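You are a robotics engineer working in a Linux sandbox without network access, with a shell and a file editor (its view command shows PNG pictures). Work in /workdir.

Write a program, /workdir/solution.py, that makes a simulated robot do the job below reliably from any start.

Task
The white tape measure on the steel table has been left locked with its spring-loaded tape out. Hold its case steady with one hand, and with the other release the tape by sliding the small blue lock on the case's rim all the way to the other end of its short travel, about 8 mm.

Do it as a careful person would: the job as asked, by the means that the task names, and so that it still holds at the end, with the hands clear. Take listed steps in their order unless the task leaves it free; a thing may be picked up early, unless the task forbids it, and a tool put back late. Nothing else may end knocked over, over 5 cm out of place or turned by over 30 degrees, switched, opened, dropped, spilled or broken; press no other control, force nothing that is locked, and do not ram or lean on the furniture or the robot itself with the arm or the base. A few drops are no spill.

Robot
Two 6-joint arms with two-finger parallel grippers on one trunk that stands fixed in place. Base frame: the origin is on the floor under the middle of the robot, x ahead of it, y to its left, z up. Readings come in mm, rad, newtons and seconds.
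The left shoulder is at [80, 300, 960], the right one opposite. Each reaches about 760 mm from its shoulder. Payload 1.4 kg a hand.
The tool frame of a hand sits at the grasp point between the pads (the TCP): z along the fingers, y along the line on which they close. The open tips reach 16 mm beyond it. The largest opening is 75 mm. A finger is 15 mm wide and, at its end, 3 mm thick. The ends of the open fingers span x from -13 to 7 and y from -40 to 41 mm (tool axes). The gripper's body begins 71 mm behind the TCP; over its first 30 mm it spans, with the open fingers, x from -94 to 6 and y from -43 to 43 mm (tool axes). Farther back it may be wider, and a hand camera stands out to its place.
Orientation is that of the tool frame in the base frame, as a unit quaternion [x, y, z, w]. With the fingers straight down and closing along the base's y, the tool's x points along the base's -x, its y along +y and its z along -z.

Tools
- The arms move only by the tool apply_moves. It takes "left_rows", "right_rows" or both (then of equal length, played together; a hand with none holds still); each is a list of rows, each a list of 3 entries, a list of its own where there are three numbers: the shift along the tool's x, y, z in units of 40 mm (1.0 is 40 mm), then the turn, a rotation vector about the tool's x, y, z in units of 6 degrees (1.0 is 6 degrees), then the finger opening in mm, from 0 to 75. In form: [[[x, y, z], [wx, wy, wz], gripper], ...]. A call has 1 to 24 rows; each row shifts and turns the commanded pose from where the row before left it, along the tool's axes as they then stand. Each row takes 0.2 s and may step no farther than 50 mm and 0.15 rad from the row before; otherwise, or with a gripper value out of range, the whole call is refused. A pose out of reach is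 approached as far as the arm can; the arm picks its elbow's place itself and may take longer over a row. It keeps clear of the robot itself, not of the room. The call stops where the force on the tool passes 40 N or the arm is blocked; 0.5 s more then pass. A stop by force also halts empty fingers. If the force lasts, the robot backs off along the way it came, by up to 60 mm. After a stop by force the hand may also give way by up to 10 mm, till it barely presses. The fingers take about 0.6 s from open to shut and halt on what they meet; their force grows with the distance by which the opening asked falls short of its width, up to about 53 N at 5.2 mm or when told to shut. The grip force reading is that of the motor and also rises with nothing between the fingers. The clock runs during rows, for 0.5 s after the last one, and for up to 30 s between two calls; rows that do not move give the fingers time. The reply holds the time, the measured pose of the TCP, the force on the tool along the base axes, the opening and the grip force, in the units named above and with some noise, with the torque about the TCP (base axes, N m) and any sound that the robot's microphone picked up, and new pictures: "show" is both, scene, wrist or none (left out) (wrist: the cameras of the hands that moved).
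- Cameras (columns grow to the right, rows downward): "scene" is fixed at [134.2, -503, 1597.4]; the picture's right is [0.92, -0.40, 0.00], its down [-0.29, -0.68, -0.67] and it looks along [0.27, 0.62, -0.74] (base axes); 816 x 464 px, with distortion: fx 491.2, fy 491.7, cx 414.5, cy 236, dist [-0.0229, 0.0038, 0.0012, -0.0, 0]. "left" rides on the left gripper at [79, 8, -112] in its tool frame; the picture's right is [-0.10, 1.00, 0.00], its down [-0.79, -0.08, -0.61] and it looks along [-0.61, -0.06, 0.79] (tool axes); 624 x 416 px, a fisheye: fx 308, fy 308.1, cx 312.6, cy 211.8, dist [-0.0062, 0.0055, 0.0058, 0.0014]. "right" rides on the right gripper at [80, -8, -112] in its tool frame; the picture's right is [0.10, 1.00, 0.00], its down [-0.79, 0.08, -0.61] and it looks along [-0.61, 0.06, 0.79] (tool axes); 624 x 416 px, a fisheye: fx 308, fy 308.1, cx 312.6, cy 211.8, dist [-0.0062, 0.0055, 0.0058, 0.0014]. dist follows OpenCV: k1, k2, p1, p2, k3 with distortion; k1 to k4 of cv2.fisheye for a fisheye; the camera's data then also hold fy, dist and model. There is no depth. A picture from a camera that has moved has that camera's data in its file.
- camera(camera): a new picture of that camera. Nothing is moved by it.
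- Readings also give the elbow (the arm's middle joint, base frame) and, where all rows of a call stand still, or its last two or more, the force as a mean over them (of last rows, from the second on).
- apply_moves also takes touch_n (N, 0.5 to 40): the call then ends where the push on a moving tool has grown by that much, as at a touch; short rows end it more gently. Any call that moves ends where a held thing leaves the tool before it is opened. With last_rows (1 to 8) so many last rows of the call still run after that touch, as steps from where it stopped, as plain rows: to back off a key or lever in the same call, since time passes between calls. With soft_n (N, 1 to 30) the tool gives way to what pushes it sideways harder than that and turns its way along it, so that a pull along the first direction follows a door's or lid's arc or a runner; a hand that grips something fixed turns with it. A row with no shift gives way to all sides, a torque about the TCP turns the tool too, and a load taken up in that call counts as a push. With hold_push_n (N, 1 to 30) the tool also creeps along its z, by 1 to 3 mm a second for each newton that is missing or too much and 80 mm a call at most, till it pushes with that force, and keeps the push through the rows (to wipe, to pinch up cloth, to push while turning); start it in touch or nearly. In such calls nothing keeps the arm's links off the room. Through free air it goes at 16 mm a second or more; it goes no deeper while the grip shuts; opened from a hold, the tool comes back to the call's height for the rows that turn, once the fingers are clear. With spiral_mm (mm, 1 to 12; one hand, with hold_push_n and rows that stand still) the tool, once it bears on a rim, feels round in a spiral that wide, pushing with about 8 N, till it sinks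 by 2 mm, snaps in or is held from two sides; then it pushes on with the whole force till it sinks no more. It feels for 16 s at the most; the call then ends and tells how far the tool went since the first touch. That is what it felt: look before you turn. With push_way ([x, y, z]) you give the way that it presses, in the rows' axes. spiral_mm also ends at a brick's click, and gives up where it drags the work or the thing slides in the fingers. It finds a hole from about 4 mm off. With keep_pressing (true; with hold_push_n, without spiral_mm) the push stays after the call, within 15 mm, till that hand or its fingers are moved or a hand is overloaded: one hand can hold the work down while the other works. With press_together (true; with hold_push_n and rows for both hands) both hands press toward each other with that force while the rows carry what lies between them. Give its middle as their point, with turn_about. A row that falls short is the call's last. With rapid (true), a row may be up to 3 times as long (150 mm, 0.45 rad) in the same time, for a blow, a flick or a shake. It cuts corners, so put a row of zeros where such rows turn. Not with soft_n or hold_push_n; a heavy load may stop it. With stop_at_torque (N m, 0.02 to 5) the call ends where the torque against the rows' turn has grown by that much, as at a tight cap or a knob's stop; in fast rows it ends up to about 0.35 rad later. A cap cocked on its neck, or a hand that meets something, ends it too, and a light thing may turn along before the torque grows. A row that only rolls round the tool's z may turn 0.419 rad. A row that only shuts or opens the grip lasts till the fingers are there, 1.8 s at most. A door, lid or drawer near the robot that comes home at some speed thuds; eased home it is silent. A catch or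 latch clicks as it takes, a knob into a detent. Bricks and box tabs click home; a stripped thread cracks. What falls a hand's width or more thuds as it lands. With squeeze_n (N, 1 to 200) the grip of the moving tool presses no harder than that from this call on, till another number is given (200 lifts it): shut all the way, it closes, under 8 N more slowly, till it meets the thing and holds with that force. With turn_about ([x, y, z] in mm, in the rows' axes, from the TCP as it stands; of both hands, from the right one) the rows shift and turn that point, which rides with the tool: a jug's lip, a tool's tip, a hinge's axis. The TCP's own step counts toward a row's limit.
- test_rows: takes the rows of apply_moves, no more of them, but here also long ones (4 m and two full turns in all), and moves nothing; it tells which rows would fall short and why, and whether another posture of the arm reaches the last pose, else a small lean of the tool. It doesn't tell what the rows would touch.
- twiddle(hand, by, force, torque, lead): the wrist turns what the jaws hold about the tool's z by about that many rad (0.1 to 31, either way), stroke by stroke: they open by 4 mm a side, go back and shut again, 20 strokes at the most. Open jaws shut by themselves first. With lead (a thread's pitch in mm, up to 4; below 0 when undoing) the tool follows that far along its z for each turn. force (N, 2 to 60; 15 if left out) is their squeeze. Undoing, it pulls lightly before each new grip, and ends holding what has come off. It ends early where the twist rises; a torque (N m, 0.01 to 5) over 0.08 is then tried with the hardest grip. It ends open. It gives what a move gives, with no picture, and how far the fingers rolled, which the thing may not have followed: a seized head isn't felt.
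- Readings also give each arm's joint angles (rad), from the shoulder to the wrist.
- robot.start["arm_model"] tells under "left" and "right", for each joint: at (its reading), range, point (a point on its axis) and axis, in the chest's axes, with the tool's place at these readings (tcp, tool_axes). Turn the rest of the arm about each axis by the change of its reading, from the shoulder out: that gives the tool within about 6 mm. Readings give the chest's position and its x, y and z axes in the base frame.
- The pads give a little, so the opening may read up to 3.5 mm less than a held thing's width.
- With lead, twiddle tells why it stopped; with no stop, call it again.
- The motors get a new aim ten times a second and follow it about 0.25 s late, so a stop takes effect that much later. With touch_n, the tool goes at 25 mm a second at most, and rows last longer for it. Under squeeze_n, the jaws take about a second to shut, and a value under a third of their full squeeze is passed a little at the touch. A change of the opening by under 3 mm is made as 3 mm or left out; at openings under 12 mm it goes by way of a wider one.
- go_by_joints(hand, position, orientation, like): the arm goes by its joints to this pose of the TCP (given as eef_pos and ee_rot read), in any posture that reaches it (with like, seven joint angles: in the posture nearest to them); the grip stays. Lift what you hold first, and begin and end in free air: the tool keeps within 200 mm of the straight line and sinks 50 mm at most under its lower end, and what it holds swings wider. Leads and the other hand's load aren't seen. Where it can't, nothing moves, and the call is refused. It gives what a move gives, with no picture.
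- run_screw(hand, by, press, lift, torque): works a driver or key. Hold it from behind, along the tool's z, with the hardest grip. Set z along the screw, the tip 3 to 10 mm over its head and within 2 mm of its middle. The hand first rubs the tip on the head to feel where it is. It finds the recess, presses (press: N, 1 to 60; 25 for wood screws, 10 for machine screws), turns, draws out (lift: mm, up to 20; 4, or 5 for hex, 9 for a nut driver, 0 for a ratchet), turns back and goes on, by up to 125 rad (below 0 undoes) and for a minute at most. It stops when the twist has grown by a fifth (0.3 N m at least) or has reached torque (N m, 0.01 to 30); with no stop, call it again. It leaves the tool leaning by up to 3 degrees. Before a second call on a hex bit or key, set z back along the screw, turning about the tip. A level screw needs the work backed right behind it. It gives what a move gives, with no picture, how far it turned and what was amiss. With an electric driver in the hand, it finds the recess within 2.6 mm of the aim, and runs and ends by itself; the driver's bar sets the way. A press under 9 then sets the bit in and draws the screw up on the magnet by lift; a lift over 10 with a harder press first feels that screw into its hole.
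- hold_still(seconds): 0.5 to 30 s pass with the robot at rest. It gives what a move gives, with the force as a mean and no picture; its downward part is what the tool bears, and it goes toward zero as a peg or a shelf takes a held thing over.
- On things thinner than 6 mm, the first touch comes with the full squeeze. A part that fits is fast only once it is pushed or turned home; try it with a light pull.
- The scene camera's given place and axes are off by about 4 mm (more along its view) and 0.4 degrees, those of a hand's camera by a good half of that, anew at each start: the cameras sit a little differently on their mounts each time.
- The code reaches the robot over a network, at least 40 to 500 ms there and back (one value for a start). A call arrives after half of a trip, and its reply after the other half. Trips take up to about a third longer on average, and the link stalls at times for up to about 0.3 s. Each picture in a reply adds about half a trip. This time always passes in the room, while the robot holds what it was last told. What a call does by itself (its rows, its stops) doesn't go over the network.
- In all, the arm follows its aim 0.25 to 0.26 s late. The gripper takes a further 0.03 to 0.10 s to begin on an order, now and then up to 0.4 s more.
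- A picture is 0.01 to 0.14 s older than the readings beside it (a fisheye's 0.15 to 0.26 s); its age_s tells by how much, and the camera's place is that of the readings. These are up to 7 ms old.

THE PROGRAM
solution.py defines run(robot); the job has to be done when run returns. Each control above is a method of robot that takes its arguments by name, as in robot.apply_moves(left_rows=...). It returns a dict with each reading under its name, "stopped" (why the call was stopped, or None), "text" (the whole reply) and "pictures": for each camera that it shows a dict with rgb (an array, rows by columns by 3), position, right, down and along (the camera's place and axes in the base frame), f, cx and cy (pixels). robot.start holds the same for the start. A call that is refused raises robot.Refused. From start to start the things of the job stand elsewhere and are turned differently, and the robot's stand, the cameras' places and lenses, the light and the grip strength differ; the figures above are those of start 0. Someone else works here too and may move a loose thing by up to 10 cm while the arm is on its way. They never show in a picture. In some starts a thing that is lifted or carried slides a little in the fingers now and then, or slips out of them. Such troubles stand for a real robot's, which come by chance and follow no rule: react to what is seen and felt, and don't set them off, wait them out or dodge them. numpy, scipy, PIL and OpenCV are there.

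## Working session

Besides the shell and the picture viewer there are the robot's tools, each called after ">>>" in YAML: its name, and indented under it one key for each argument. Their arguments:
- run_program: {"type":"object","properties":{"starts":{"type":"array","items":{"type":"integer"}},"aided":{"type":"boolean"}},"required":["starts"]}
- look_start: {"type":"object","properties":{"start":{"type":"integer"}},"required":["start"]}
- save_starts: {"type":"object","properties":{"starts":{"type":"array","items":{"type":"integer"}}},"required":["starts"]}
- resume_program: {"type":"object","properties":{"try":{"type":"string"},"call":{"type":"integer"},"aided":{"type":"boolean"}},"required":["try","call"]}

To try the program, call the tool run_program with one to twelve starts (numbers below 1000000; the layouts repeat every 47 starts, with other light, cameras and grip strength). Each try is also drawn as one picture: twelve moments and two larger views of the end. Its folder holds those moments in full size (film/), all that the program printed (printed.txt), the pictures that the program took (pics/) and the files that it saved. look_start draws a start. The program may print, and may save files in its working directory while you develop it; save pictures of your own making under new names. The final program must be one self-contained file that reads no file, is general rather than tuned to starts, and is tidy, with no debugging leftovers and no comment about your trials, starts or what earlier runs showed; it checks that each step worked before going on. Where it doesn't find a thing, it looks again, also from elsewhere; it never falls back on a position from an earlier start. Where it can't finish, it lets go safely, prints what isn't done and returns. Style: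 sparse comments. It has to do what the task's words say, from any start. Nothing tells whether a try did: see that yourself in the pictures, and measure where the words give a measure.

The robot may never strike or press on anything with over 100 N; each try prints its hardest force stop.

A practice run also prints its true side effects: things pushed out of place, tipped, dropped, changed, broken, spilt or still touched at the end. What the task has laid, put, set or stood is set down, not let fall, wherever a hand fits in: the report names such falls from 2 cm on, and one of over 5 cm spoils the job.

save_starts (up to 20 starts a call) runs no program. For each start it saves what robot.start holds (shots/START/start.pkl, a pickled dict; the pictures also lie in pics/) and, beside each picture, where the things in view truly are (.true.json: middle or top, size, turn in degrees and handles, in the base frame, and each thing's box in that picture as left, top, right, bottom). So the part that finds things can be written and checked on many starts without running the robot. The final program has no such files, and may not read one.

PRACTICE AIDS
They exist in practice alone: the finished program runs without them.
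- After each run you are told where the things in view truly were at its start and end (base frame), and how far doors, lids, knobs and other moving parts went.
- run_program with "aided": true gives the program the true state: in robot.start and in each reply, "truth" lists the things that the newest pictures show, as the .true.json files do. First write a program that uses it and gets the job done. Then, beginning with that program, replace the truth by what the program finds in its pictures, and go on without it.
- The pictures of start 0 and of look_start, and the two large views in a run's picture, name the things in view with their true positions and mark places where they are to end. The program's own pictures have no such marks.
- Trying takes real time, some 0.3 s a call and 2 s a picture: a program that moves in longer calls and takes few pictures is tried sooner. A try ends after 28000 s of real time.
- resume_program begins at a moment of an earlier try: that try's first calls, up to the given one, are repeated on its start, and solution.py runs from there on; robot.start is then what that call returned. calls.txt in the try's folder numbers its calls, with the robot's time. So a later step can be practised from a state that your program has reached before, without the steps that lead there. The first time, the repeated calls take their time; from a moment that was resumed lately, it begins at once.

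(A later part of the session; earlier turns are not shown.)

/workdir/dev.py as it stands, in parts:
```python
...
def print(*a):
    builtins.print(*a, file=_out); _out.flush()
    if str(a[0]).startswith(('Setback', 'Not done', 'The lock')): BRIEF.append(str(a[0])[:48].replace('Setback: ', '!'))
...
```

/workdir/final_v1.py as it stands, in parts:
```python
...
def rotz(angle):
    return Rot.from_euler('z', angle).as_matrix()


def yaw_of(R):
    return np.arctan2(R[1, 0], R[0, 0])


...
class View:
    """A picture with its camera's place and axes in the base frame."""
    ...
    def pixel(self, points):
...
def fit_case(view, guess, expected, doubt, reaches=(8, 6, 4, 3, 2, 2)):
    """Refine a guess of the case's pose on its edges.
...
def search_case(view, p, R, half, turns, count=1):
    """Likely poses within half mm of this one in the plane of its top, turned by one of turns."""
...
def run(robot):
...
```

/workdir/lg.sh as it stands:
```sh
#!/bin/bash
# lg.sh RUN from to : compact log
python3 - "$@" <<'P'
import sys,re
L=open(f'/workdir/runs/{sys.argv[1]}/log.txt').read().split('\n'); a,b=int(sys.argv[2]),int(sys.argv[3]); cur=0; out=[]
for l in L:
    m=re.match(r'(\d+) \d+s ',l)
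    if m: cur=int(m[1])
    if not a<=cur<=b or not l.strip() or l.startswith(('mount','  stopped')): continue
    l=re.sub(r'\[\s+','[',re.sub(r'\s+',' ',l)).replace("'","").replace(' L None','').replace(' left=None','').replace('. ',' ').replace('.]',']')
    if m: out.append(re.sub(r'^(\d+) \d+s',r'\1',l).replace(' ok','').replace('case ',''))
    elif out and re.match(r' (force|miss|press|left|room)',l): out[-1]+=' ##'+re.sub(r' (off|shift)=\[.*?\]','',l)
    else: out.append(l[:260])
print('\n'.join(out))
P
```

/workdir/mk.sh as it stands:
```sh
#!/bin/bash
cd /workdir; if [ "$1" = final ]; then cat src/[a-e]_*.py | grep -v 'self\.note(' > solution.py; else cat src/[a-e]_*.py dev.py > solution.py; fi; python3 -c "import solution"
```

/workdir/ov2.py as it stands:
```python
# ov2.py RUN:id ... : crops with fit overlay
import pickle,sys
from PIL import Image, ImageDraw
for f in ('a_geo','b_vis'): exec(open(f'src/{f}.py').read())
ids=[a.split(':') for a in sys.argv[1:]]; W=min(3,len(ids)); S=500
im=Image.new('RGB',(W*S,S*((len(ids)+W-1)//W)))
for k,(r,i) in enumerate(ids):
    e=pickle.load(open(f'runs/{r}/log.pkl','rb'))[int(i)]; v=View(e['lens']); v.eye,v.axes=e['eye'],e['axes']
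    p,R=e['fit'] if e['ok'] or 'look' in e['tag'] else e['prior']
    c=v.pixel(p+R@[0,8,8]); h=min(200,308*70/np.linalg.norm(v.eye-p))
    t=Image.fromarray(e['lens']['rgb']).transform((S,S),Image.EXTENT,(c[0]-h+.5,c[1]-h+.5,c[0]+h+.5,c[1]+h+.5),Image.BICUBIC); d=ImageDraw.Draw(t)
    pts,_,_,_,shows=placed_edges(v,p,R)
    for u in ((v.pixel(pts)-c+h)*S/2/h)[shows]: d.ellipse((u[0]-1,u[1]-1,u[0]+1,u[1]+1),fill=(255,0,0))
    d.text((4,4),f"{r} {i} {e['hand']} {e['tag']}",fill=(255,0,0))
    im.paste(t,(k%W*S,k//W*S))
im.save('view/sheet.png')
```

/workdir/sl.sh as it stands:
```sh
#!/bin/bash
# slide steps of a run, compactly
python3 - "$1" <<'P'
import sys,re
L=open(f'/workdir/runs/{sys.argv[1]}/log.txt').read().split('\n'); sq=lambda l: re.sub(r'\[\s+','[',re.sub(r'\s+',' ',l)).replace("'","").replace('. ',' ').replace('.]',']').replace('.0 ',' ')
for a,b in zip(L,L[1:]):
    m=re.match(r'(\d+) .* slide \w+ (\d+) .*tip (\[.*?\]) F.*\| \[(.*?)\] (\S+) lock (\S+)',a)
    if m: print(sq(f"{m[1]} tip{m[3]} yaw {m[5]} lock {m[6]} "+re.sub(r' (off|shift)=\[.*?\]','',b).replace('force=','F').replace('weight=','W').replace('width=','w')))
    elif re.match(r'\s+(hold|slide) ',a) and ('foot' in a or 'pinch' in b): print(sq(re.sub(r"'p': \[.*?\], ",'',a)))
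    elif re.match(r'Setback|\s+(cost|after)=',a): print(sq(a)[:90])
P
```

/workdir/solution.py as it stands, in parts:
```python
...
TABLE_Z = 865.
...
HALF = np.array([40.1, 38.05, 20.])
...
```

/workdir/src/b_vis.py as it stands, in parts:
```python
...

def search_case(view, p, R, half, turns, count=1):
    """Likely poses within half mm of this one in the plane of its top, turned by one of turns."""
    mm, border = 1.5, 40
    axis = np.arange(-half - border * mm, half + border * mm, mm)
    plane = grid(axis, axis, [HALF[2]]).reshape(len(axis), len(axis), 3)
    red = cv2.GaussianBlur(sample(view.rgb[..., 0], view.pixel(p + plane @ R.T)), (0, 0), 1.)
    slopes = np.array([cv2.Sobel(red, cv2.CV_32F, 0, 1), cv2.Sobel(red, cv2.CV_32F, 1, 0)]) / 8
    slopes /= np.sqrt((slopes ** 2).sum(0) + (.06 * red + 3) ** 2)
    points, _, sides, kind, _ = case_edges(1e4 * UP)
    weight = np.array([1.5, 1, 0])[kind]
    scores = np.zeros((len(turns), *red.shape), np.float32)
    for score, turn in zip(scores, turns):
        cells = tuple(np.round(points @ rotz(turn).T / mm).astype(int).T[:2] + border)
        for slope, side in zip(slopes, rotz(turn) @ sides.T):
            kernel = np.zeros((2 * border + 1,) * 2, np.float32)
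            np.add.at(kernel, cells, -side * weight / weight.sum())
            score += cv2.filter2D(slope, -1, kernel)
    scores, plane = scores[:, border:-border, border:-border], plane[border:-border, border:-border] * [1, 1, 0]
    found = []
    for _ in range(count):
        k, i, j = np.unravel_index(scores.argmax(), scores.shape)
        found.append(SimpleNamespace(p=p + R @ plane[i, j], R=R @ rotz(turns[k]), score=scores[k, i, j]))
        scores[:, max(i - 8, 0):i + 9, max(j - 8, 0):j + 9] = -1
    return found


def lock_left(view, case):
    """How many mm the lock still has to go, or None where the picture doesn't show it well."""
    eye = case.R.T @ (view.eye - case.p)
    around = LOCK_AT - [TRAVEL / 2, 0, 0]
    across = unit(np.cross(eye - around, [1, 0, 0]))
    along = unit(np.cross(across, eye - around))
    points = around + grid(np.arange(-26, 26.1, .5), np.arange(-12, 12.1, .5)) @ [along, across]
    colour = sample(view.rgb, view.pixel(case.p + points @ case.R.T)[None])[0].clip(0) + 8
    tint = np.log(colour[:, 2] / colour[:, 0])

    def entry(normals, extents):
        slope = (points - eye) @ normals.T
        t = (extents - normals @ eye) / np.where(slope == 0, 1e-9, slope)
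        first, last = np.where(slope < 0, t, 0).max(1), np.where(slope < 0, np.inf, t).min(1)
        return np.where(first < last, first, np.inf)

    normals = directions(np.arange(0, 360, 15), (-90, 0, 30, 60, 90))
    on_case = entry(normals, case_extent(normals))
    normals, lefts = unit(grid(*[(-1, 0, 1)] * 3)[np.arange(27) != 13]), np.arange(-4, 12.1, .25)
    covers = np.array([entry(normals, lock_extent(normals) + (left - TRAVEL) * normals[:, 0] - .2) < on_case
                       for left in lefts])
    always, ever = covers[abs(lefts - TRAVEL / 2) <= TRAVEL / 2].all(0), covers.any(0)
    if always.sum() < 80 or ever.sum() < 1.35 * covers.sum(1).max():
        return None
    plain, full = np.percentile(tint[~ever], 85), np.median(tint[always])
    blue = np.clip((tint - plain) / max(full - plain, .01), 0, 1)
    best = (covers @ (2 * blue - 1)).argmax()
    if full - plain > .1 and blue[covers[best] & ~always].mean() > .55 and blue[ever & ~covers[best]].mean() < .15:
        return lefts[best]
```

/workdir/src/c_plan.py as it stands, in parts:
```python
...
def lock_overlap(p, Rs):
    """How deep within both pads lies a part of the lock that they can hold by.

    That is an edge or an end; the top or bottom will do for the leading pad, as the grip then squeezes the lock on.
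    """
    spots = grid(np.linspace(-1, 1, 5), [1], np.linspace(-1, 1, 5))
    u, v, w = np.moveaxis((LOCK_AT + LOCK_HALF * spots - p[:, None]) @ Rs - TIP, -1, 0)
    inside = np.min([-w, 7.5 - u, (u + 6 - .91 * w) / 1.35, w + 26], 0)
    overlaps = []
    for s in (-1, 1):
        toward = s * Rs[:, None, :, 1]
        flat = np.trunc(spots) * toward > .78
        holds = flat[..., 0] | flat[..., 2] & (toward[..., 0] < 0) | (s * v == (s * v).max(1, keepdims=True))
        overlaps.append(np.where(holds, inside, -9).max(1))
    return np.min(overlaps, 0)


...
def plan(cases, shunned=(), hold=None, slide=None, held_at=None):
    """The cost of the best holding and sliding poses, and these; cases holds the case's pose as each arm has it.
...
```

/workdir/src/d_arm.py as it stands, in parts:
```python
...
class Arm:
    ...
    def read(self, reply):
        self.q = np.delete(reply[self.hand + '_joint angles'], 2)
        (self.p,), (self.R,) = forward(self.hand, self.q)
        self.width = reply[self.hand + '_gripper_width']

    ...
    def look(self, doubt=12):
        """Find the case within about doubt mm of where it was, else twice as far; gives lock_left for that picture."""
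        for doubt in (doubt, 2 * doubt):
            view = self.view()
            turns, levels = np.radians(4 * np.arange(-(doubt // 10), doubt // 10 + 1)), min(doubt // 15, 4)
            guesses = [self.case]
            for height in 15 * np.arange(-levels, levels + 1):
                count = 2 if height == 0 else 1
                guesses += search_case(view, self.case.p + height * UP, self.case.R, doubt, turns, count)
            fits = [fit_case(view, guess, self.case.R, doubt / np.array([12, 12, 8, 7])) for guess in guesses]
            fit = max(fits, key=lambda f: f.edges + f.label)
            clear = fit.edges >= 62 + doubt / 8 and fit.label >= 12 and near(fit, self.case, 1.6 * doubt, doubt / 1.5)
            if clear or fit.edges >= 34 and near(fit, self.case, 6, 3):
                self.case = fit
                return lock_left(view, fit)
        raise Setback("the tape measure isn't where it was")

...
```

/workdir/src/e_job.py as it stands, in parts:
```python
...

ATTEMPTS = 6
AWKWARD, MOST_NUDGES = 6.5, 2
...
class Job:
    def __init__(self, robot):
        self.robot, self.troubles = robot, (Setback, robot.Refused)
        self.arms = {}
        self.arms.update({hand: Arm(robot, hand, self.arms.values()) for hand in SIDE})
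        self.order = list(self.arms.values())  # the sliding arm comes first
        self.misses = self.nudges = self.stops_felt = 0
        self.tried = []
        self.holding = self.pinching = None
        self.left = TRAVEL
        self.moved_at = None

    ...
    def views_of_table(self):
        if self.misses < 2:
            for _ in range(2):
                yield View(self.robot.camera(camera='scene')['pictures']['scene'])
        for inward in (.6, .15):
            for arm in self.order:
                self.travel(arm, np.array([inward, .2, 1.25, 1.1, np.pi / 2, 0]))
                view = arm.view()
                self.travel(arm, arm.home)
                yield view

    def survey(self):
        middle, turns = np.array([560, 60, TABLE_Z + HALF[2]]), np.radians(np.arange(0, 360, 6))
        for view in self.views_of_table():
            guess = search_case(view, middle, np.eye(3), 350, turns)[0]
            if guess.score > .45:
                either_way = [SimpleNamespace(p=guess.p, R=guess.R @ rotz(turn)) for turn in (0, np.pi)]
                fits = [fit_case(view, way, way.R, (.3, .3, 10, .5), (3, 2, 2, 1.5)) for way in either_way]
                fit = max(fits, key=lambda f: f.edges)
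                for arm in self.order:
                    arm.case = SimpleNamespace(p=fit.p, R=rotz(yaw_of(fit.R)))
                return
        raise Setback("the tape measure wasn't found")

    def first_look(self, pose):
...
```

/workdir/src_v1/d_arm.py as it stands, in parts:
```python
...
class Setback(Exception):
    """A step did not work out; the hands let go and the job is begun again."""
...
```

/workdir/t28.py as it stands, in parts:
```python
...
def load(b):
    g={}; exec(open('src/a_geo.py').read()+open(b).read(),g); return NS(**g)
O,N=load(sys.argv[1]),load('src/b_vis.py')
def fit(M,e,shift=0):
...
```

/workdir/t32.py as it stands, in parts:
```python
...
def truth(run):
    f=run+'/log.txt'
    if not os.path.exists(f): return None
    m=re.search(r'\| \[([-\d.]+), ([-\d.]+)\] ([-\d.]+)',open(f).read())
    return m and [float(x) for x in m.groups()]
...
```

```bash
cd /workdir; cat > t34.py <<'EOF'
import glob,pickle,os
import numpy as np
from multiprocessing import Pool
import final_v1 as S
from types import SimpleNamespace as N
def one(run):
    views,t=pickle.load(open(run+'/views.pkl','rb')); out=[]
    if not t: return [run+' no truth']
    t=t[0]
    for i,e in enumerate(views):
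        v=S.View(e['lens']); v.eye,v.axes,v.hidden=e['eye'],e['axes'],e['hidden']
        g=S.search_case(v,np.array([560,60,885.]),np.eye(3),350,np.radians(np.arange(0,360,6)))[0]
        s=f"{run[-3:]} {'S l l r r'.split()[0] if i==0 else i} {g.score:.2f} d{np.hypot(*(g.p[:2]-t['centre'][:2])):.0f}"
        for doubt,reaches in (((.3,.3,10,.5),(3,2,2,1.5)),((3,3,10,10),(4,3,2,2,1.5))):
            fits=sorted([S.fit_case(v,w,w.R,doubt,reaches) for w in [N(p=g.p,R=g.R@S.rotz(a)) for a in (0,np.pi)]],key=lambda f:-f.edges); b=fits[0]
            s+=f" | {b.edges} {b.label} m{b.edges-fits[1].edges} y{(np.degrees(S.yaw_of(b.R))-t['yaw']+180)%360-180:.0f}"
        out.append(s)
    return out
if __name__=='__main__':
    with Pool(2) as p: print('\n'.join(sum(p.map(one,sorted(glob.glob('runs/033_*'))),[])))
EOF
time OMP_NUM_THREADS=1 python3 t34.py
```

```text
141 S 0.53 d7 | 154 43 m39 y-1 | 155 42 m38 y-1
141 1 0.61 d36 | 56 44 m10 y-179 | 134 55 m30 y-2
141 2 0.50 d33 | 72 53 m20 y-178 | 175 48 m44 y1
141 3 0.61 d25 | 79 45 m5 y-1 | 146 57 m38 y-3
141 4 0.57 d6 | 150 50 m34 y2 | 173 48 m35 y1
146 S 0.91 d12 | 159 58 m43 y-0 | 160 59 m40 y-0
146 1 0.59 d39 | 81 43 m11 y-1 | 183 60 m36 y0
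146 2 0.61 d40 | 99 58 m26 y179 | 144 54 m14 y-1
146 3 0.54 d50 | 77 44 m9 y-2 | 153 48 m35 y-3
146 4 0.57 d60 | 83 44 m6 y1 | 174 50 m23 y-1
148 S 0.32 d150 | 0 0 m0 y61 | 0 0 m0 y62
148 1 0.69 d27 | 71 41 m13 y177 | 191 56 m61 y1
148 2 0.59 d49 | 87 55 m24 y175 | 183 55 m33 y-1
148 3 0.63 d30 | 60 26 m19 y-0 | 203 56 m58 y0
148 4 0.60 d49 | 82 56 m24 y-178 | 195 54 m46 y-1
150 S 0.43 d435 | 0 0 m0 y-15 | 0 0 m0 y-15
150 1 0.48 d47 | 42 32 m1 y178 | 177 59 m53 y-1
150 2 0.48 d49 | 49 38 m19 y-170 | 187 55 m46 y4
150 3 0.52 d45 | 63 37 m0 y-180 | 204 56 m50 y-1
150 4 0.37 d135 | 24 0 m24 y-173 | 22 0 m0 y-173
159 S 0.90 d4 | 187 59 m50 y1 | 184 59 m47 y1
159 1 0.80 d21 | 76 56 m18 y178 | 170 57 m50 y-1
159 2 0.72 d19 | 132 49 m20 y-8 | 158 57 m45 y-4
159 3 0.84 d3 | 183 58 m59 y-2 | 176 56 m48 y-2
159 4 0.54 d57 | 93 45 m1 y166 | 166 54 m30 y-4
161 S 0.86 d5 | 193 57 m43 y1 | 196 59 m46 y1
161 1 0.87 d22 | 153 54 m43 y1 | 154 56 m44 y-2
161 2 0.59 d40 | 82 38 m16 y2 | 171 52 m38 y2
161 3 0.79 d19 | 133 49 m30 y-1 | 184 57 m58 y-2
161 4 0.66 d19 | 150 48 m25 y2 | 167 49 m30 y2
171 S 0.86 d19 | 187 57 m54 y-0 | 191 59 m59 y-0
171 1 0.75 d38 | 76 57 m14 y176 | 195 57 m50 y-4
171 2 0.31 d405 | 0 0 m0 y153 | 17 0 m17 y151
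171 3 0.73 d24 | 78 58 m16 y175 | 192 57 m54 y-4
171 4 0.39 d120 | 78 42 m6 y-2 | 134 55 m5 y179
176 S 0.38 d248 | 29 0 m5 y-125 | 42 0 m4 y59
176 1 0.67 d27 | 77 43 m2 y-4 | 205 54 m56 y-2
176 2 0.71 d26 | 84 43 m6 y-0 | 187 54 m50 y-1
176 3 0.44 d61 | 52 26 m10 y-2 | 178 60 m43 y-2
176 4 0.51 d54 | 81 29 m24 y-3 | 178 57 m44 y-2
182 S 0.43 d392 | 0 0 m0 y-121 | 0 0 m0 y-121
182 1 0.64 d27 | 83 54 m17 y175 | 176 58 m42 y-1
182 2 0.51 d69 | 69 48 m4 y-3 | 156 42 m25 y-3
182 3 0.43 d55 | 33 19 m4 y177 | 177 56 m44 y-0
182 4 0.47 d71 | 70 46 m14 y-1 | 137 44 m8 y-3
183 S 0.78 d5 | 162 58 m41 y0 | 165 57 m31 y0
183 1 0.78 d16 | 95 53 m4 y3 | 158 57 m43 y2
183 2 0.34 d98 | 33 19 m5 y-49 | 35 20 m5 y131
183 3 0.66 d8 | 147 51 m48 y3 | 171 57 m52 y3
183 4 0.34 d351 | 29 2 m5 y-50 | 28 2 m1 y-47
187 S 0.87 d6 | 187 59 m40 y-0 | 192 60 m43 y-0
187 1 0.42 d78 | 32 29 m2 y-4 | 176 51 m56 y0
187 2 0.71 d26 | 61 47 m16 y-178 | 177 60 m51 y0
187 3 0.44 d75 | 42 21 m0 y178 | 169 45 m37 y1
187 4 0.69 d29 | 68 38 m2 y0 | 186 58 m47 y0
188 S 0.38 d372 | 34 28 m2 y105 | 38 30 m3 y-77
188 1 0.63 d36 | 51 41 m0 y1 | 137 53 m26 y-2
188 2 0.59 d38 | 74 56 m18 y-178 | 178 56 m42 y1
188 3 0.57 d25 | 75 35 m8 y179 | 163 57 m58 y-3
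188 4 0.74 d8 | 161 55 m30 y2 | 182 56 m39 y1
real	0m46.492s
user	1m28.488s
sys	0m2.459s
```

```bash
cd /workdir; python3 - <<'EOF'
from PIL import Image
import pickle,numpy as np
import final_v1 as S
im=Image.new('RGB',(400*3,400*2))
for i,r in enumerate([148,150,176,182,188,141]):
    views,t=pickle.load(open(f'runs/033_start{r}/views.pkl','rb')); v=S.View(views[0]['lens']); c=v.pixel(np.array(t[0]['centre'],float)); h=70; print(r,v.eye)
    im.paste(Image.fromarray(views[0]['lens']['rgb']).transform((400,400),Image.EXTENT,(c[0]-h,c[1]-h,c[0]+h,c[1]+h),Image.BICUBIC),(i%3*400,i//3*400))
im.save('view/sheet.png')
EOF
```

```text
148 [ -89.6  486.  1901.3]
150 [ 151.7 -539.7 1520.8]
176 [ 182.2 -534.8 1548.1]
182 [ 133.3  507.9 1538.9]
188 [ 151.3 -878.3 1726.9]
141 [  17.  -700.7 1865.5]
```

View /workdir/view/sheet.png

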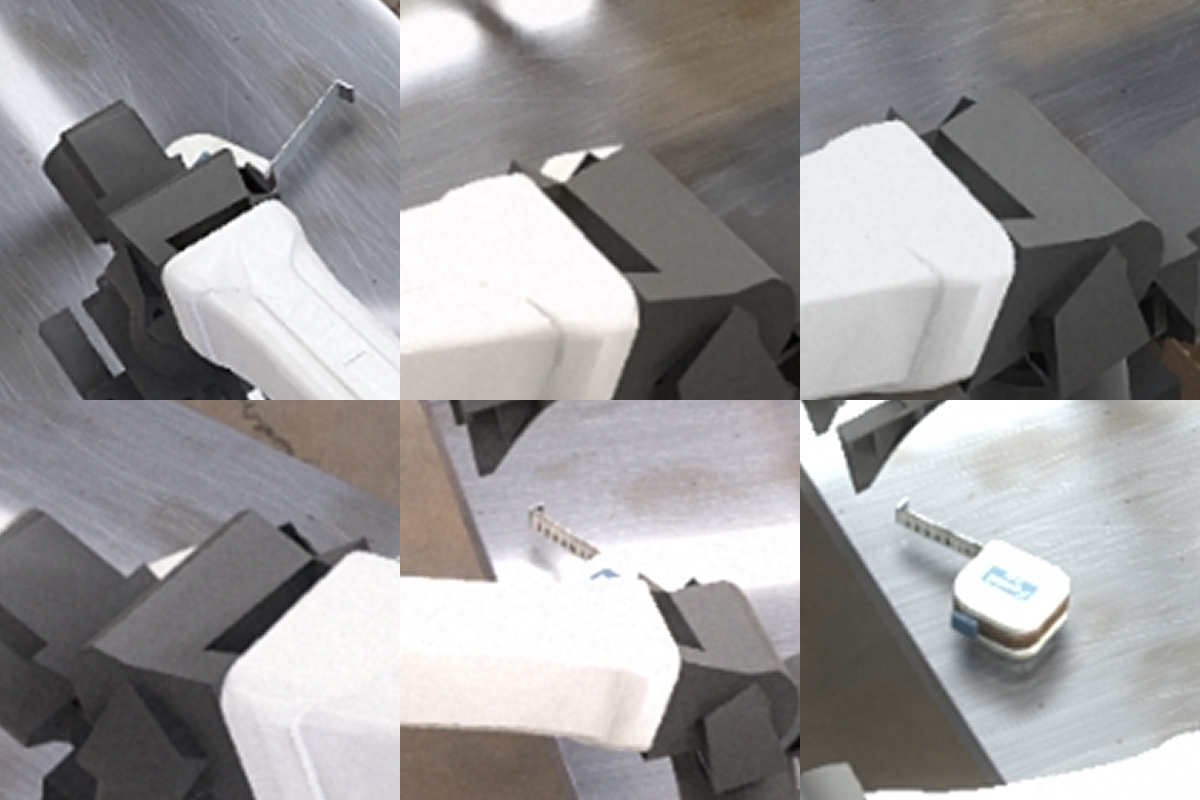

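```bash
cd /workdir; python3 - <<'EOF'
def rep(f, a, b):
    s=open(f).read()
    assert s.count(a)==1, (f,a,s.count(a))
    open(f,'w').write(s.replace(a,b))
B='src/b_vis.py'; C='src/c_plan.py'; D='src/d_arm.py'; E='src/e_job.py'
rep(B,'''def search_case(view''','''def fit_both_ways(view, guess):
    """Fits of the case as guessed and turned round, which looks nearly the same."""
    ways = [SimpleNamespace(p=guess.p, R=guess.R @ rotz(turn)) for turn in (0, np.pi)]
    return [fit_case(view, way, way.R, (3, 3, 10, 10), (4, 3, 2, 2, 1.5)) for way in ways]


def search_case(view''')
rep(B,'''def lock_left(view''','''def find_case(view):
    """The case's pose anywhere on the table, or None where the picture leaves it or its direction in doubt."""
    middle = np.array([560, 60, TABLE_Z + HALF[2]])
    for guess in search_case(view, middle, np.eye(3), 350, np.radians(np.arange(0, 360, 6)), 4):
        other, fit = sorted(fit_both_ways(view, guess), key=lambda f: f.edges)
        if fit.label >= 24 and fit.edges >= max(90, other.edges + 14):
            return SimpleNamespace(p=np.r_[fit.p[:2], middle[2]], R=rotz(yaw_of(fit.R)))


def lock_left(view''')
rep(D,'''            if clear or fit.edges >= 34''','''            if clear and doubt > 50 and np.diff([way.edges for way in fit_both_ways(view, fit)])[0] > 10:
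                raise Setback('the tape measure lies the other way round')
            if clear or fit.edges >= 34''')
rep(E,'''        if self.misses < 2:
            for _ in range(2):
                yield View(self.robot.camera(camera='scene')['pictures']['scene'])
''','''        if self.unused:
            yield View(self.unused.pop())
        if self.misses < 2:
            yield View(self.robot.camera(camera='scene')['pictures']['scene'])
''')
rep(E,'''        middle, turns = np.array([560, 60, TABLE_Z + HALF[2]]), np.radians(np.arange(0, 360, 6))
        for view in self.views_of_table():
            guess = search_case(view, middle, np.eye(3), 350, turns)[0]
            if guess.score > .45:
                either_way = [SimpleNamespace(p=guess.p, R=guess.R @ rotz(turn)) for turn in (0, np.pi)]
                fits = [fit_case(view, way, way.R, (.3, .3, 10, .5), (3, 2, 2, 1.5)) for way in either_way]
                fit = max(fits, key=lambda f: f.edges)
                for arm in self.order:
                    arm.case = SimpleNamespace(p=fit.p, R=rotz(yaw_of(fit.R)))
                return
        raise Setback("the tape measure wasn't found")
''','''        case = next(filter(None, map(find_case, self.views_of_table())), None)
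        if case is None:
            raise Setback("the tape measure wasn't found")
        for arm in self.order:
            arm.case = case
''')
rep(E,'''        self.tried = []
''','''        self.tried, self.unused = [], [robot.start['pictures']['scene']]
''')
rep(B,", score=scores[k, i, j]))","))")
rep(E,"ATTEMPTS = 6","ATTEMPTS = 7")
EOF
grep -n "\.score" src/*; ./mk.sh final; cp solution.py cand.py
cat > t35.py <<'EOF'
import glob,pickle,os,json,re,time
import numpy as np
from PIL import Image
from multiprocessing import Pool
import cand as S
from t32 import truth
def rate(name,v,t):
    t0=time.time(); c=S.find_case(v)
    if c is None: return name,None,None
    return name,round(float(np.hypot(*(c.p[:2]-t[:2])))),round((np.degrees(S.yaw_of(c.R))-t[2]+180)%360-180)
def one(job):
    kind,run=job; out=[]
    if kind=='views':
        views,t=pickle.load(open(run+'/views.pkl','rb')); t=t[0]['centre'][:2]+[t[0]['yaw']]
        for i,e in enumerate(views):
            v=S.View(e['lens']); v.eye,v.axes,v.hidden=e['eye'],e['axes'],e['hidden']
            out.append(('wrist' if i else 'home',*rate(run[-3:]+f'/{i}',v,t)))
        fs=[run+'/pics/000_scene.png']
    else:
        t=truth(run); fs=sorted(glob.glob(run+'/pics/*_scene.png'))[:2]
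    for k,f in zip(('start','home'),fs):
        pic=json.load(open(f[:-3]+'json')); pic['rgb']=np.array(Image.open(f).convert('RGB'))
        out.append((k,*rate(run[5:],S.View(pic),t)))
    return out
if __name__=='__main__':
    runs={}
    for r in sorted(glob.glob('runs/*_start*')):
        if truth(r): runs[r.split('start')[1]]=r
    jobs=[('views',r) for r in sorted(glob.glob('runs/033_*'))]+[('run',r) for r in runs.values()]
    with Pool(2) as p: out=sum(p.map(one,jobs,1),[])
    for k in ('start','home','wrist'):
        o=[x for x in out if x[0]==k]; g=[x for x in o if x[2] is not None]
        print(k,len(o),'found',len(g),'dist',np.percentile([x[2] for x in g],[50,90,100]),'yaw',np.percentile([abs(x[3]) for x in g],[50,90,100]),'none',[x[1] for x in o if x[2] is None], 'bad',[x for x in g if x[2]>50 or abs(x[3])>8])
EOF
time OMP_NUM_THREADS=1 python3 t35.py
```

```text
start 79 found 79 dist [ 5.  10.2 28. ] yaw [0. 1. 1.] none [] bad []
home 76 found 65 dist [ 5.   9.6 14. ] yaw [0. 1. 1.] none ['148/0', '150/0', '176/0', '182/0', '188/0', '025_start51', '026_start60', '026_start67', '027_start73', '030_start109', '032_start235'] bad []
wrist 48 found 45 dist [14. 26. 33.] yaw [1. 4. 4.] none ['171/2', '183/2', '183/4'] bad []
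real	2m37.163s
user	5m0.244s
sys	0m8.816s
```

```bash
cd /workdir; python3 - <<'EOF'
import glob,re,numpy as np
rows=[]
for r in sorted(glob.glob('runs/02[5-9]_start*')+glob.glob('runs/03[02]_start*')):
    try: L=open(r+'/log.txt').read().split('\n')
    except: continue
    z=None
    for i,l in enumerate(L):
        m=re.match(r'\s+slide \w+ .* z \[(.*?)\] x \[(.*?)\]',l)
        if m: z=np.array(m[1].split(),float); x=np.array(m[2].split(),float)
        m=re.match(r'\s+miss=\[(.*?)\] width=(\S+) expected=(\S+)',l)
        if m:
            out='ok'
            for k in L[i+1:]:
                if k.startswith('Setback'): out=k[9:70]; break
                if 'see_lock' in k or 'The lock' in k or 'first_look' in k: break
            y=np.cross(z,x); miss=np.array(m[1].split(),float); down=z*[1,0,1]; down/=np.linalg.norm(down)
            rows.append((round(float(m[2])-float(m[3]),1),r[5:],miss.tolist(),'deeper %.1f'%(miss@down),'cx %.2f'%abs(y[0]),'zy %.2f'%z[1],out))
rows.sort()
print(len(rows))
for r in rows[:14]: print(*r)
print('...')
for r in rows[14:]:
    if r[-1]!='ok': print(*r)
print(np.percentile([r[0] for r in rows],[10,25,50,75,90]))
EOF
```

```text
69
-25.5 025_start55 [-1.8, -4.3, -0.7] deeper 1.1 cx 0.98 zy -0.62 the lock isn't between the fingers.
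-3.4 028_start93 [1.4, -0.3, -2.1] deeper -0.6 cx 0.35 zy -0.20 the case slipped.
-3.3 029_start93 [1.4, 0.1, -2.1] deeper -0.6 cx 0.35 zy -0.20 ok
-3.2 029_start88 [1.5, -0.2, -2.0] deeper -0.4 cx 0.46 zy 0.31 ok
-3.1 028_start93 [1.1, -0.6, -1.3] deeper -0.1 cx 0.60 zy -0.33 the left arm was held up: stopped in row 2 (left hand): the h
-3.0 029_start140 [0.9, 0.7, -2.4] deeper -0.0 cx 0.35 zy -0.20 the case slipped.
-2.7 028_start88 [0.3, -1.3, -2.3] deeper 0.8 cx 0.46 zy 0.31 ok
-2.4 028_start103 [-1.3, 0.4, -2.8] deeper 2.3 cx 0.41 zy 0.31 ok
-2.3 025_start46 [0.1, 0.2, -2.5] deeper 0.8 cx 0.35 zy -0.20 the case slipped.
-2.2 025_start56 [-1.0, 0.4, -2.3] deeper 2.0 cx 0.46 zy 0.31 the lock can't be seen.
-2.1 028_start99 [0.8, -0.7, -1.8] deeper 0.2 cx 0.48 zy -0.00 ok
-2.0 028_start77 [0.2, 0.2, -2.1] deeper 0.9 cx 0.53 zy 0.06 ok
-2.0 032_start241 [0.2, 0.5, 2.3] deeper -2.0 cx 0.91 zy -0.53 the left arm was held up: stopped in row 1 (left hand): the h
-1.7 030_start94 [-2.4, -0.9, 3.1] deeper -2.5 cx 0.98 zy -0.62 ok
...
-1.5 027_start73 [-0.1, 0.9, -0.0] deeper 0.0 cx 0.98 zy -0.62 the case slipped.
-1.4 027_start70 [-1.0, -0.4, -1.6] deeper 1.7 cx 0.99 zy -0.63 the tape measure isn't where it was.
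-1.1 026_start63 [-0.2, -0.5, 0.4] deeper -0.4 cx 0.98 zy -0.62 the tape measure isn't where it was.
-0.5 025_start47 [-1.1, -0.9, -0.6] deeper 0.8 cx 0.98 zy -0.62 the tape measure isn't where it was.
-0.2 025_start53 [0.6, -0.2, 0.2] deeper 0.1 cx 0.89 zy -0.51 the left arm was held up: stopped in row 8 (left hand): the h
-0.1 025_start46 [0.2, 0.7, -1.4] deeper 0.7 cx 0.63 zy -0.16 the case slipped.
0.5 030_start100 [0.4, -0.6, -0.3] deeper 0.5 cx 0.89 zy -0.51 the left arm was held up: stopped in row 2 (left hand): the h
1.0 025_start53 [-5.2, -0.8, -4.0] deeper 0.0 cx 0.80 zy -0.26 the left arm was held up: stopped in row 2 (left hand): the a
1.3 028_start82 [-2.0, -0.1, -2.1] deeper 0.2 cx 0.73 zy 0.00 the left arm was held up: stopped in row 2 (left hand): the a
1.3 028_start82 [-0.7, -0.3, -0.5] deeper -0.1 cx 0.73 zy 0.00 the left arm was held up: stopped in row 2 (left hand): the a
1.3 028_start82 [0.5, -0.0, -1.4] deeper 1.4 cx 0.73 zy 0.00 the left arm was held up: stopped in row 2 (left hand): the a
[-2.46 -1.4  -0.5   0.6   1.12]
```

```bash
cd /workdir; ./sl.sh 030_start100; ./lg.sh 030_start100 14 30 | cut -c1-220; grep -n "miss=.*width" -B1 runs/030_start100/log.txt | cut -c1-40; python3 ov2.py 032_start241:16 032_start241:17 032_start241:18 032_start241:38 032_start241:39 032_start241:46
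```

```text
 cost=4.3
 cost=3.5
 hold right {room: 19.72, cost: 0.86, q: [0.29, 0.91, 0.93, 0.56, 1.17, 0.84], foot: [7.5, -3.0, 16.0], press: 12.67, point: [-20.0, 18.0, 20.0], opening: 0.0} z [0.47 0.5 -0.73] x [-0.84 0.51 -0.18]
20 tip[15.9 44.7 -3.4] yaw 6 lock 7.8 F2 gone=0 lag=13.2 w28.5 W0 inward=0.0
21 tip[15.9 44.7 -3.4] yaw 6 lock 7.8 F3 gone=0.1 lag=20.1 w28.5 W0 inward=0.0
22 tip[15.7 45.4 -1.7] yaw 7 lock 7.7 F4 gone=0.2 lag=42.5 w27 W2.4 inward=0.0
23 tip[15.6 45.4 -1.7] yaw 7 lock 7.6 F5 gone=0.4 lag=56.9 w27 W3.5 inward=0.0
24 tip[13.8 45.4 -1.6] yaw 7 lock 5.8 F6 gone=2.1 lag=56.6 w27 W2.8 inward=0.0
25 tip[13.6 45.4 -1.5] yaw 7 lock 5.7 F6 gone=2.3 lag=57.5 w27 W2.8 inward=0.0
26 tip[13.4 45.4 -1.4] yaw 7 lock 5.5 F7 gone=2.4 lag=56.7 w27 W2 inward=0.0
27 tip[10.2 45.5 -1.3] yaw 7 lock 2.4 F8 gone=5.8 lag=61.7 w26.6 W2.2 inward=0.0
28 tip[7.8 45.5 -1.3] yaw 7 lock 0.1 F8 gone=8 lag=62.8 w26.6 W2.2 inward=0.0
29 tip[7.8 45.5 -1.4] yaw 7 lock -0 F8 gone=8 lag=63.9 w27 W2.2 inward=0.0
Setback: the left arm was held up: stopped in row 2 (left hand): the held thing left the t
14 l pinch 90 30 [623 -56.7 882.9] 3.1 tilt [2.8 0.6] tip [9.4 60.5 14.2] F [-3 2 0] L 7.25 | [627.0, -58.0] 6.0 lock 8.0
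15 l pinch 96 30 [623.4 -56.1 882.3] 3.1 tilt [2.8 0.6] tip [9.3 59.9 18.4] F [-4 3 1] L 7.25 | [627.0, -58.0] 6.0 lock 8.0
16 l pinch 90 29 [623.5 -57.1 883 ] 3.2 tilt [2.7 0.5] tip [6.6 60.2 8.3] F [-7 3 -1] L 7.25 | [627.0, -58.0] 6.0 lock 8.0
17 l pinch 96 30 [623.5 -56.6 883.1] 3.1 tilt [2.8 0.5] tip [7.3 59.3 11.4] F [-11 5 -1] L 7.25 | [627.0, -58.0] 6.0 lock 8.0
18 l pinch 77 29 [624.4 -55.8 882.5] 3.1 tilt [3.1 0.6] tip [15.1 45.4 -3.5] F [-7 3 -1] L 7.75 | [627.0, -58.0] 6.0 lock 8.0
19 l pinch 79 29 [624.3 -56.3 883.8] 3.0 tilt [3.2 0.9] tip [16 44.7 -3.4] F [2 0 2] L 7.75 | [627.0, -58.0] 6.0 lock 7.9 ## miss=[0.4 -0.6 -0.3] width=28.5 expected=28.0
20 l slide 78 29 [623.3 -56.2 883 ] 2.9 tilt [3.5 0.9] tip [15.9 44.7 -3.4] F [2 1 0] L 7.75 | [627.0, -58.0] 6.0 lock 7.8 ## force=2 gone=0.0 lag=13.2 width=28.5 weight=0.0 inward=0.0
21 l slide 77 29 [623.4 -56.3 884 ] 3.0 tilt [3.3 1 ] tip [15.9 44.7 -3.4] F [0 1 1] L 7.75 | [627.0, -58.0] 6.0 lock 7.8 ## force=3.0 gone=0.1 lag=20.1 width=28.5 weight=0.0 inward=0.0
22 l slide 76 29 [621.8 -56.3 882 ] 3.9 tilt [3.7 0.8] tip [15.7 45.4 -1.7] F [5 -0 4] L 8.75 | [627.0, -58.0] 7.0 lock 7.7 ## force=4.0 gone=0.2 lag=42.5 width=27.0 weight=2.4 inward=0.0
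23 l slide 79 29 [621.4 -56 881.4] 4.0 tilt [3.7 0.7] tip [15.6 45.4 -1.7] F [7 -1 4] L 8.25 | [627.0, -58.0] 7.0 lock 7.6 ## force=5.0 gone=0.4 lag=56.9 width=27.0 weight=3.5 inward=0.0
24 l slide 76 28 [621.4 -56.8 882.5] 4.0 tilt [3.6 0.7] tip [13.8 45.4 -1.6] F [2 3 3] L 6.5 | [627.0, -58.0] 7.0 lock 5.8 ## force=6.0 gone=2.1 lag=56.6 width=27.0 weight=2.8 inward=0.0
25 l slide 75 29 [621 -56.9 882.4] 3.9 tilt [3.5 0.7] tip [13.6 45.4 -1.5] F [8 0 6] L 6.5 | [627.0, -58.0] 7.0 lock 5.7 ## force=6.0 gone=2.3 lag=57.5 width=27.0 weight=2.8 inward=0.0
26 l slide 77 27 [620.7 -57.1 882.3] 3.9 tilt [3.4 0.8] tip [13.4 45.4 -1.4] F [10 0 4] L 6.0 | [627.0, -58.0] 7.0 lock 5.5 ## force=7.0 gone=2.4 lag=56.7 width=27.0 weight=2.0 inward=0.0
27 l slide 79 28 [620.5 -57.2 881.8] 3.9 tilt [3.4 0.7] tip [10.2 45.5 -1.3] F [8 1 4] L 2.75 | [627.0, -58.0] 7.0 lock 2.4 ## force=8.0 gone=5.8 lag=61.7 width=26.6 weight=2.2 inward=0.0
28 l slide 82 29 [620.7 -56.9 881.8] 3.9 tilt [3.4 0.6] tip [7.8 45.5 -1.3] F [9 -0 4] L 0.5 | [627.0, -58.0] 7.0 lock 0.1 ## force=8.0 gone=8.0 lag=62.8 width=26.6 weight=2.2 inward=0.0
29 l slide 78 28 [620.1 -57.3 881.6] 4.0 tilt [3.3 0.5] tip [7.8 45.5 -1.4] F [11 -0 5] L 0.25 | [627.0, -58.0] 7.0 lock -0.0 ## force=8.0 gone=8.0 lag=63.9 width=27.0 weight=2.2 inward=0.0
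 > stopped in row 2 (left hand): the held thing left the tool; the commanded pose is now the measured one
Setback: the left arm was held up: stopped in row 2 (left hand): the held thing left the tool; the commanded pose is now the measured one.
30 l see_lock 160 59 [623.9 -61.6 876.9] -1.1 tilt [2.7 0 ] tip [-45.7 125.8 114.3] F [-3 2 -1] L 0.0 | [632.0, -62.0] 1.0 lock 0.2
The lock is at the other end and the tape is released.
30-19 99s l pinch ok 79 29 case [624.3 -
31:       miss=[ 0.4 -0.6 -0.3] width=28
```

View /workdir/view/sheet.png

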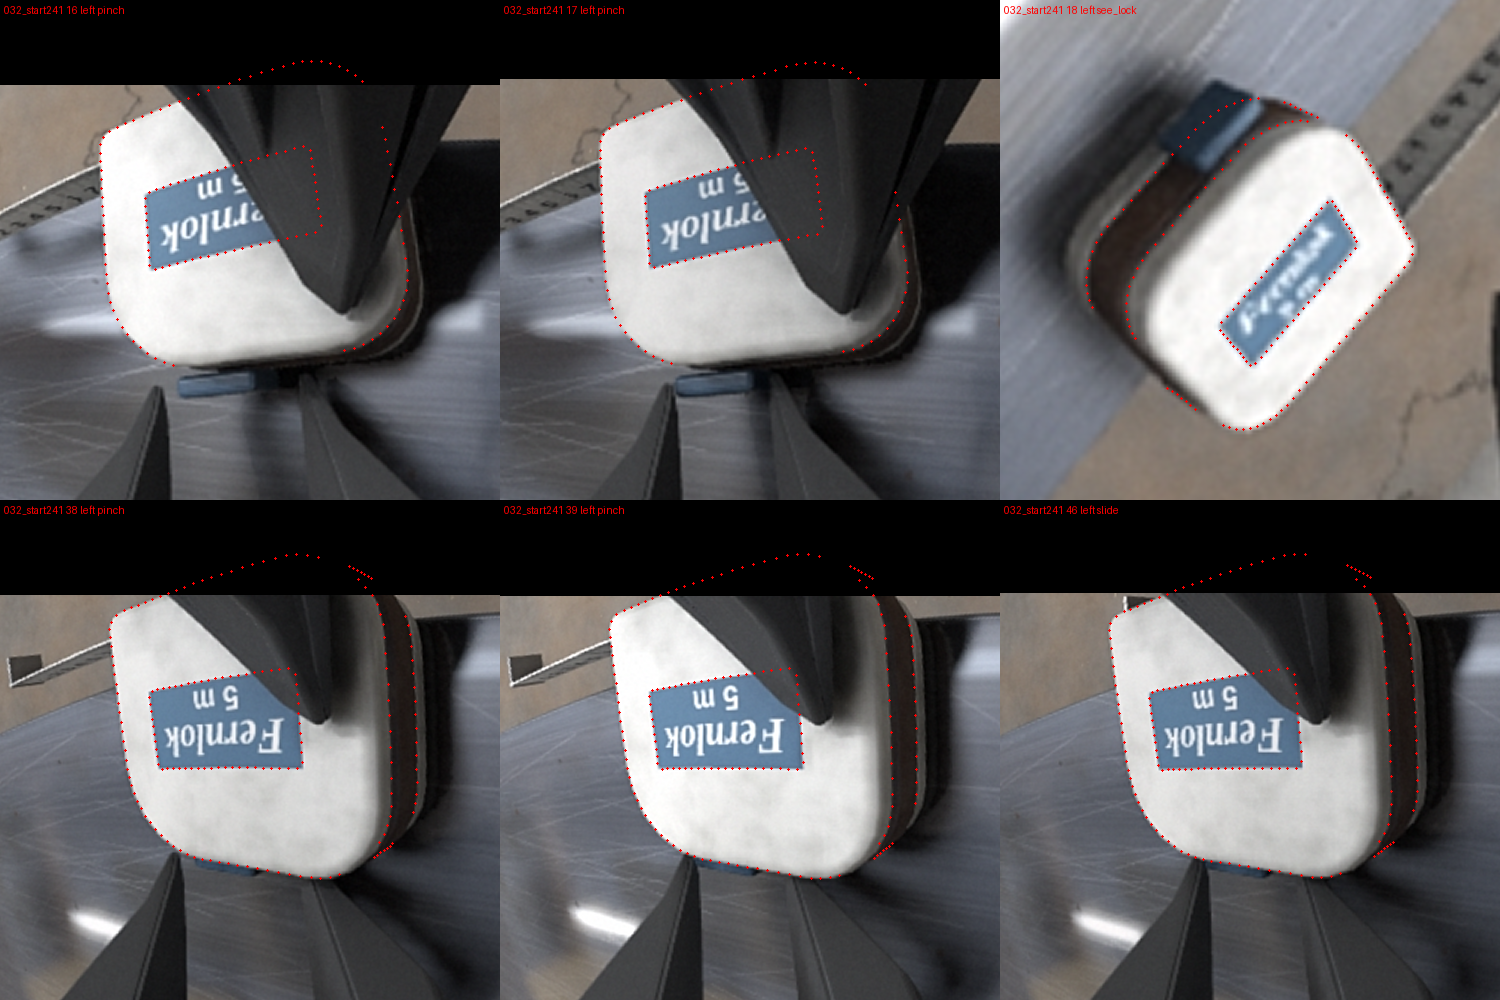

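```bash
cd /workdir; cat t8.py | head -30; python3 -c "
import pickle; L=pickle.load(open('lay.pkl','rb')); print(type(L), len(L)); print(list(L.items())[:2] if isinstance(L,dict) else L[:2])"
```

```text
import pickle,time,sys
from multiprocessing import Pool
for f in ('a_geo','b_vis','c_plan'): exec(open(f'src/{f}.py').read())
np.set_printoptions(precision=2,suppress=True,linewidth=200)
lay=pickle.load(open('lay.pkl','rb'))
def one(s):
    c,y=lay[s]; case=SimpleNamespace(p=c,R=rotz(np.radians(y))); t0=time.time()
    _,H,S=plan(dict(left=case,right=case))
    if H is None: return f'{s} NONE {c} {y} '+str({h:(len(slide_poses(h,case)['cost']),len(hold_poses(h,case)['cost'])) for h in SIDE})
    sp=lambda a: inverse(a.hand,*forward(a.hand,a.q))[1][0]
    return ' '.join(map(str,(s,S.hand[0],'c %.1f'%S.cost,'ov %.1f cx %.2f'%(S.overlap,abs(S.R[0,1])),'sp %.0f'%sp(S),'| H c %.1f'%H.cost,int(H.opening),H.point[:2],'sp %.0f'%sp(H),'N %.0f'%H.press,'room %.0f'%H.room)))
with Pool(2) as P:
    for r in P.imap(one,[int(a) for a in sys.argv[1:]] or range(47)): print(r,flush=True)
<class 'list'> 47
[(array([493., 166., 885.]), 120.0), (array([ 561., -106.,  885.]), -94.0)]
```

```bash
cd /workdir; python3 - <<'EOF'
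s=open('src/c_plan.py').read()
a="""        holds = flat[..., 0] | flat[..., 2] & (toward[..., 0] < 0) | (s * v == (s * v).max(1, keepdims=True))
"""
b="""        on_edge = s * v == (s * v).max(1, keepdims=True)
        holds = on_edge | flat[..., 0] & (toward[..., 2] < .22) | flat[..., 2] & (toward[..., 0] < 0)
"""
assert a in s
s=s.replace(a,b)
a='''    That is an edge or an end; the top or bottom will do for the leading pad, as the grip then squeezes the lock on.
'''
b='''    That is an edge, or an end that the pad doesn't lean over. The top or bottom will do for the leading pad,
    as the grip then squeezes the lock on.
'''
assert a in s
open('src/c_plan.py','w').write(s.replace(a,b))
EOF
./mk.sh final; cp solution.py cand2.py
cat > t8.py <<'EOF'
import pickle,sys,importlib
import numpy as np
from multiprocessing import Pool
from types import SimpleNamespace
A,B=importlib.import_module(sys.argv[1]),importlib.import_module(sys.argv[2])
np.set_printoptions(precision=2,suppress=True,linewidth=200)
lay=pickle.load(open('lay.pkl','rb'))
def one(s):
    c,y=lay[s]; case=SimpleNamespace(p=c,R=A.rotz(np.radians(y))); out=[]; Rs=[]
    for M in (A,B):
        cost,H,S=M.plan(dict(left=case,right=case))
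        if H is None: out.append('NONE'); Rs.append(np.eye(3)); continue
        out.append('%s c%.1f ov %.1f cx %.2f z%s'%(S.hand[0],cost,B.lock_overlap(S.p[None],S.R[None])[0],abs(S.R[0,1]),S.R[:,2])); Rs.append(S.R)
    return f'{s} '+out[0]+('' if out[0]==out[1] else '  ->  '+out[1])
with Pool(2) as P:
    for r in P.imap(one,[int(a) for a in sys.argv[3:]] or range(47)): print(r,flush=True)
EOF
time OMP_NUM_THREADS=1 python3 t8.py cand cand2
```

```text
0 l c3.9 ov 5.1 cx 0.98 z[-0.16 -0.62 -0.77]
1 r c5.1 ov 4.5 cx 0.45 z[-0.88  0.19 -0.44]
2 l c5.8 ov 4.2 cx 0.73 z[ 0.68  0.   -0.73]
3 r c1.2 ov 5.7 cx 0.91 z[-0.42 -0.06 -0.91]
4 r c3.1 ov 4.5 cx 0.99 z[-0.15 -0.45 -0.88]
5 r c6.8 ov 4.1 cx 0.39 z[-0.92  0.06 -0.39]
6 l c4.4 ov 4.2 cx 0.89 z[ 0.4  -0.51 -0.77]
7 NONE
8 r c1.6 ov 5.9 cx 0.95 z[-0.32 -0.02 -0.95]  ->  r c1.7 ov 5.9 cx 0.95 z[-0.32 -0.02 -0.95]
9 r c4.9 ov 4.8 cx 0.40 z[-0.9   0.19 -0.39]
10 r c3.4 ov 5.7 cx 0.83 z[-0.55 -0.08 -0.83]
11 l c2.0 ov 6.2 cx 0.62 z[-0.79 -0.   -0.62]
12 l c2.0 ov 6.2 cx 0.86 z[-0.52 -0.   -0.86]
13 l c2.8 ov 5.1 cx 0.98 z[-0.16 -0.62 -0.77]
14 r c1.4 ov 6.2 cx 0.88 z[-0.47 -0.   -0.88]
15 l c2.4 ov 5.1 cx 0.98 z[-0.16 -0.62 -0.77]
16 r c4.4 ov 5.3 cx 1.00 z[ 0.07 -0.64 -0.77]
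17 r c2.1 ov 5.3 cx 0.95 z[-0.31 -0.09 -0.95]  ->  r c2.2 ov 5.4 cx 0.95 z[-0.31 -0.09 -0.95]
18 l c10.0 ov 2.5 cx 0.82 z[-0.48 -0.53 -0.69]
19 r c2.1 ov 6.2 cx 0.95 z[-0.33 -0.   -0.95]
20 l c5.3 ov 5.1 cx 0.98 z[-0.16 -0.62 -0.77]
21 r c1.1 ov 6.2 cx 0.91 z[-0.42 -0.   -0.91]
22 r c1.2 ov 5.3 cx 0.95 z[-0.31 -0.09 -0.95]  ->  r c1.3 ov 5.4 cx 0.93 z[-0.37 -0.08 -0.93]
23 l c4.2 ov 5.1 cx 0.98 z[-0.16 -0.62 -0.77]
24 r c2.9 ov 6.2 cx 0.62 z[-0.79 -0.   -0.62]
25 l c3.1 ov 5.3 cx 1.00 z[-0.07 -0.64 -0.77]
26 l c3.1 ov 5.1 cx 0.98 z[-0.16 -0.62 -0.77]
27 l c5.7 ov 6.2 cx 0.88 z[ 0.47  0.   -0.88]
28 l c2.8 ov 5.6 cx 0.86 z[ 0.51 -0.07 -0.86]
29 r c2.8 ov 4.2 cx 0.49 z[-0.86  0.18 -0.48]
30 r c6.5 ov 3.6 cx 0.40 z[-0.88  0.25 -0.39]
31 r c3.2 ov 4.5 cx 0.99 z[ 0.15 -0.45 -0.88]
32 r c3.7 ov 5.1 cx 0.98 z[ 0.16 -0.62 -0.77]
33 l c4.8 ov 6.2 cx 0.53 z[-0.85 -0.   -0.53]
34 l c4.3 ov 5.1 cx 0.98 z[ 0.16 -0.62 -0.77]
35 l c8.6 ov 2.2 cx 0.62 z[ 0.79  0.05 -0.62]
36 l c4.6 ov 5.3 cx 1.00 z[ 0.07 -0.64 -0.77]
37 l c2.5 ov 5.1 cx 0.98 z[-0.16 -0.62 -0.77]
38 l c2.1 ov 5.1 cx 0.98 z[-0.16 -0.62 -0.77]
39 l c4.1 ov 5.1 cx 0.98 z[-0.16 -0.62 -0.77]
40 l c2.5 ov 5.2 cx 0.93 z[ 0.36 -0.1  -0.93]  ->  l c2.6 ov 5.2 cx 0.93 z[ 0.36 -0.1  -0.93]
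41 r c6.5 ov 3.6 cx 0.40 z[-0.88  0.25 -0.39]
42 r c5.4 ov 5.4 cx 1.00 z[-0.02 -0.64 -0.77]
43 l c4.4 ov 4.4 cx 0.97 z[ 0.2  -0.61 -0.77]
44 l c3.7 ov 5.7 cx 0.80 z[ 0.6  0.  -0.8]
45 l c4.1 ov 4.7 cx 0.83 z[ 0.53 -0.28 -0.8 ]
46 l c6.5 ov 3.2 cx 0.84 z[-0.44 -0.57 -0.69]
real	3m16.947s
user	6m23.207s
sys	0m5.670s
```

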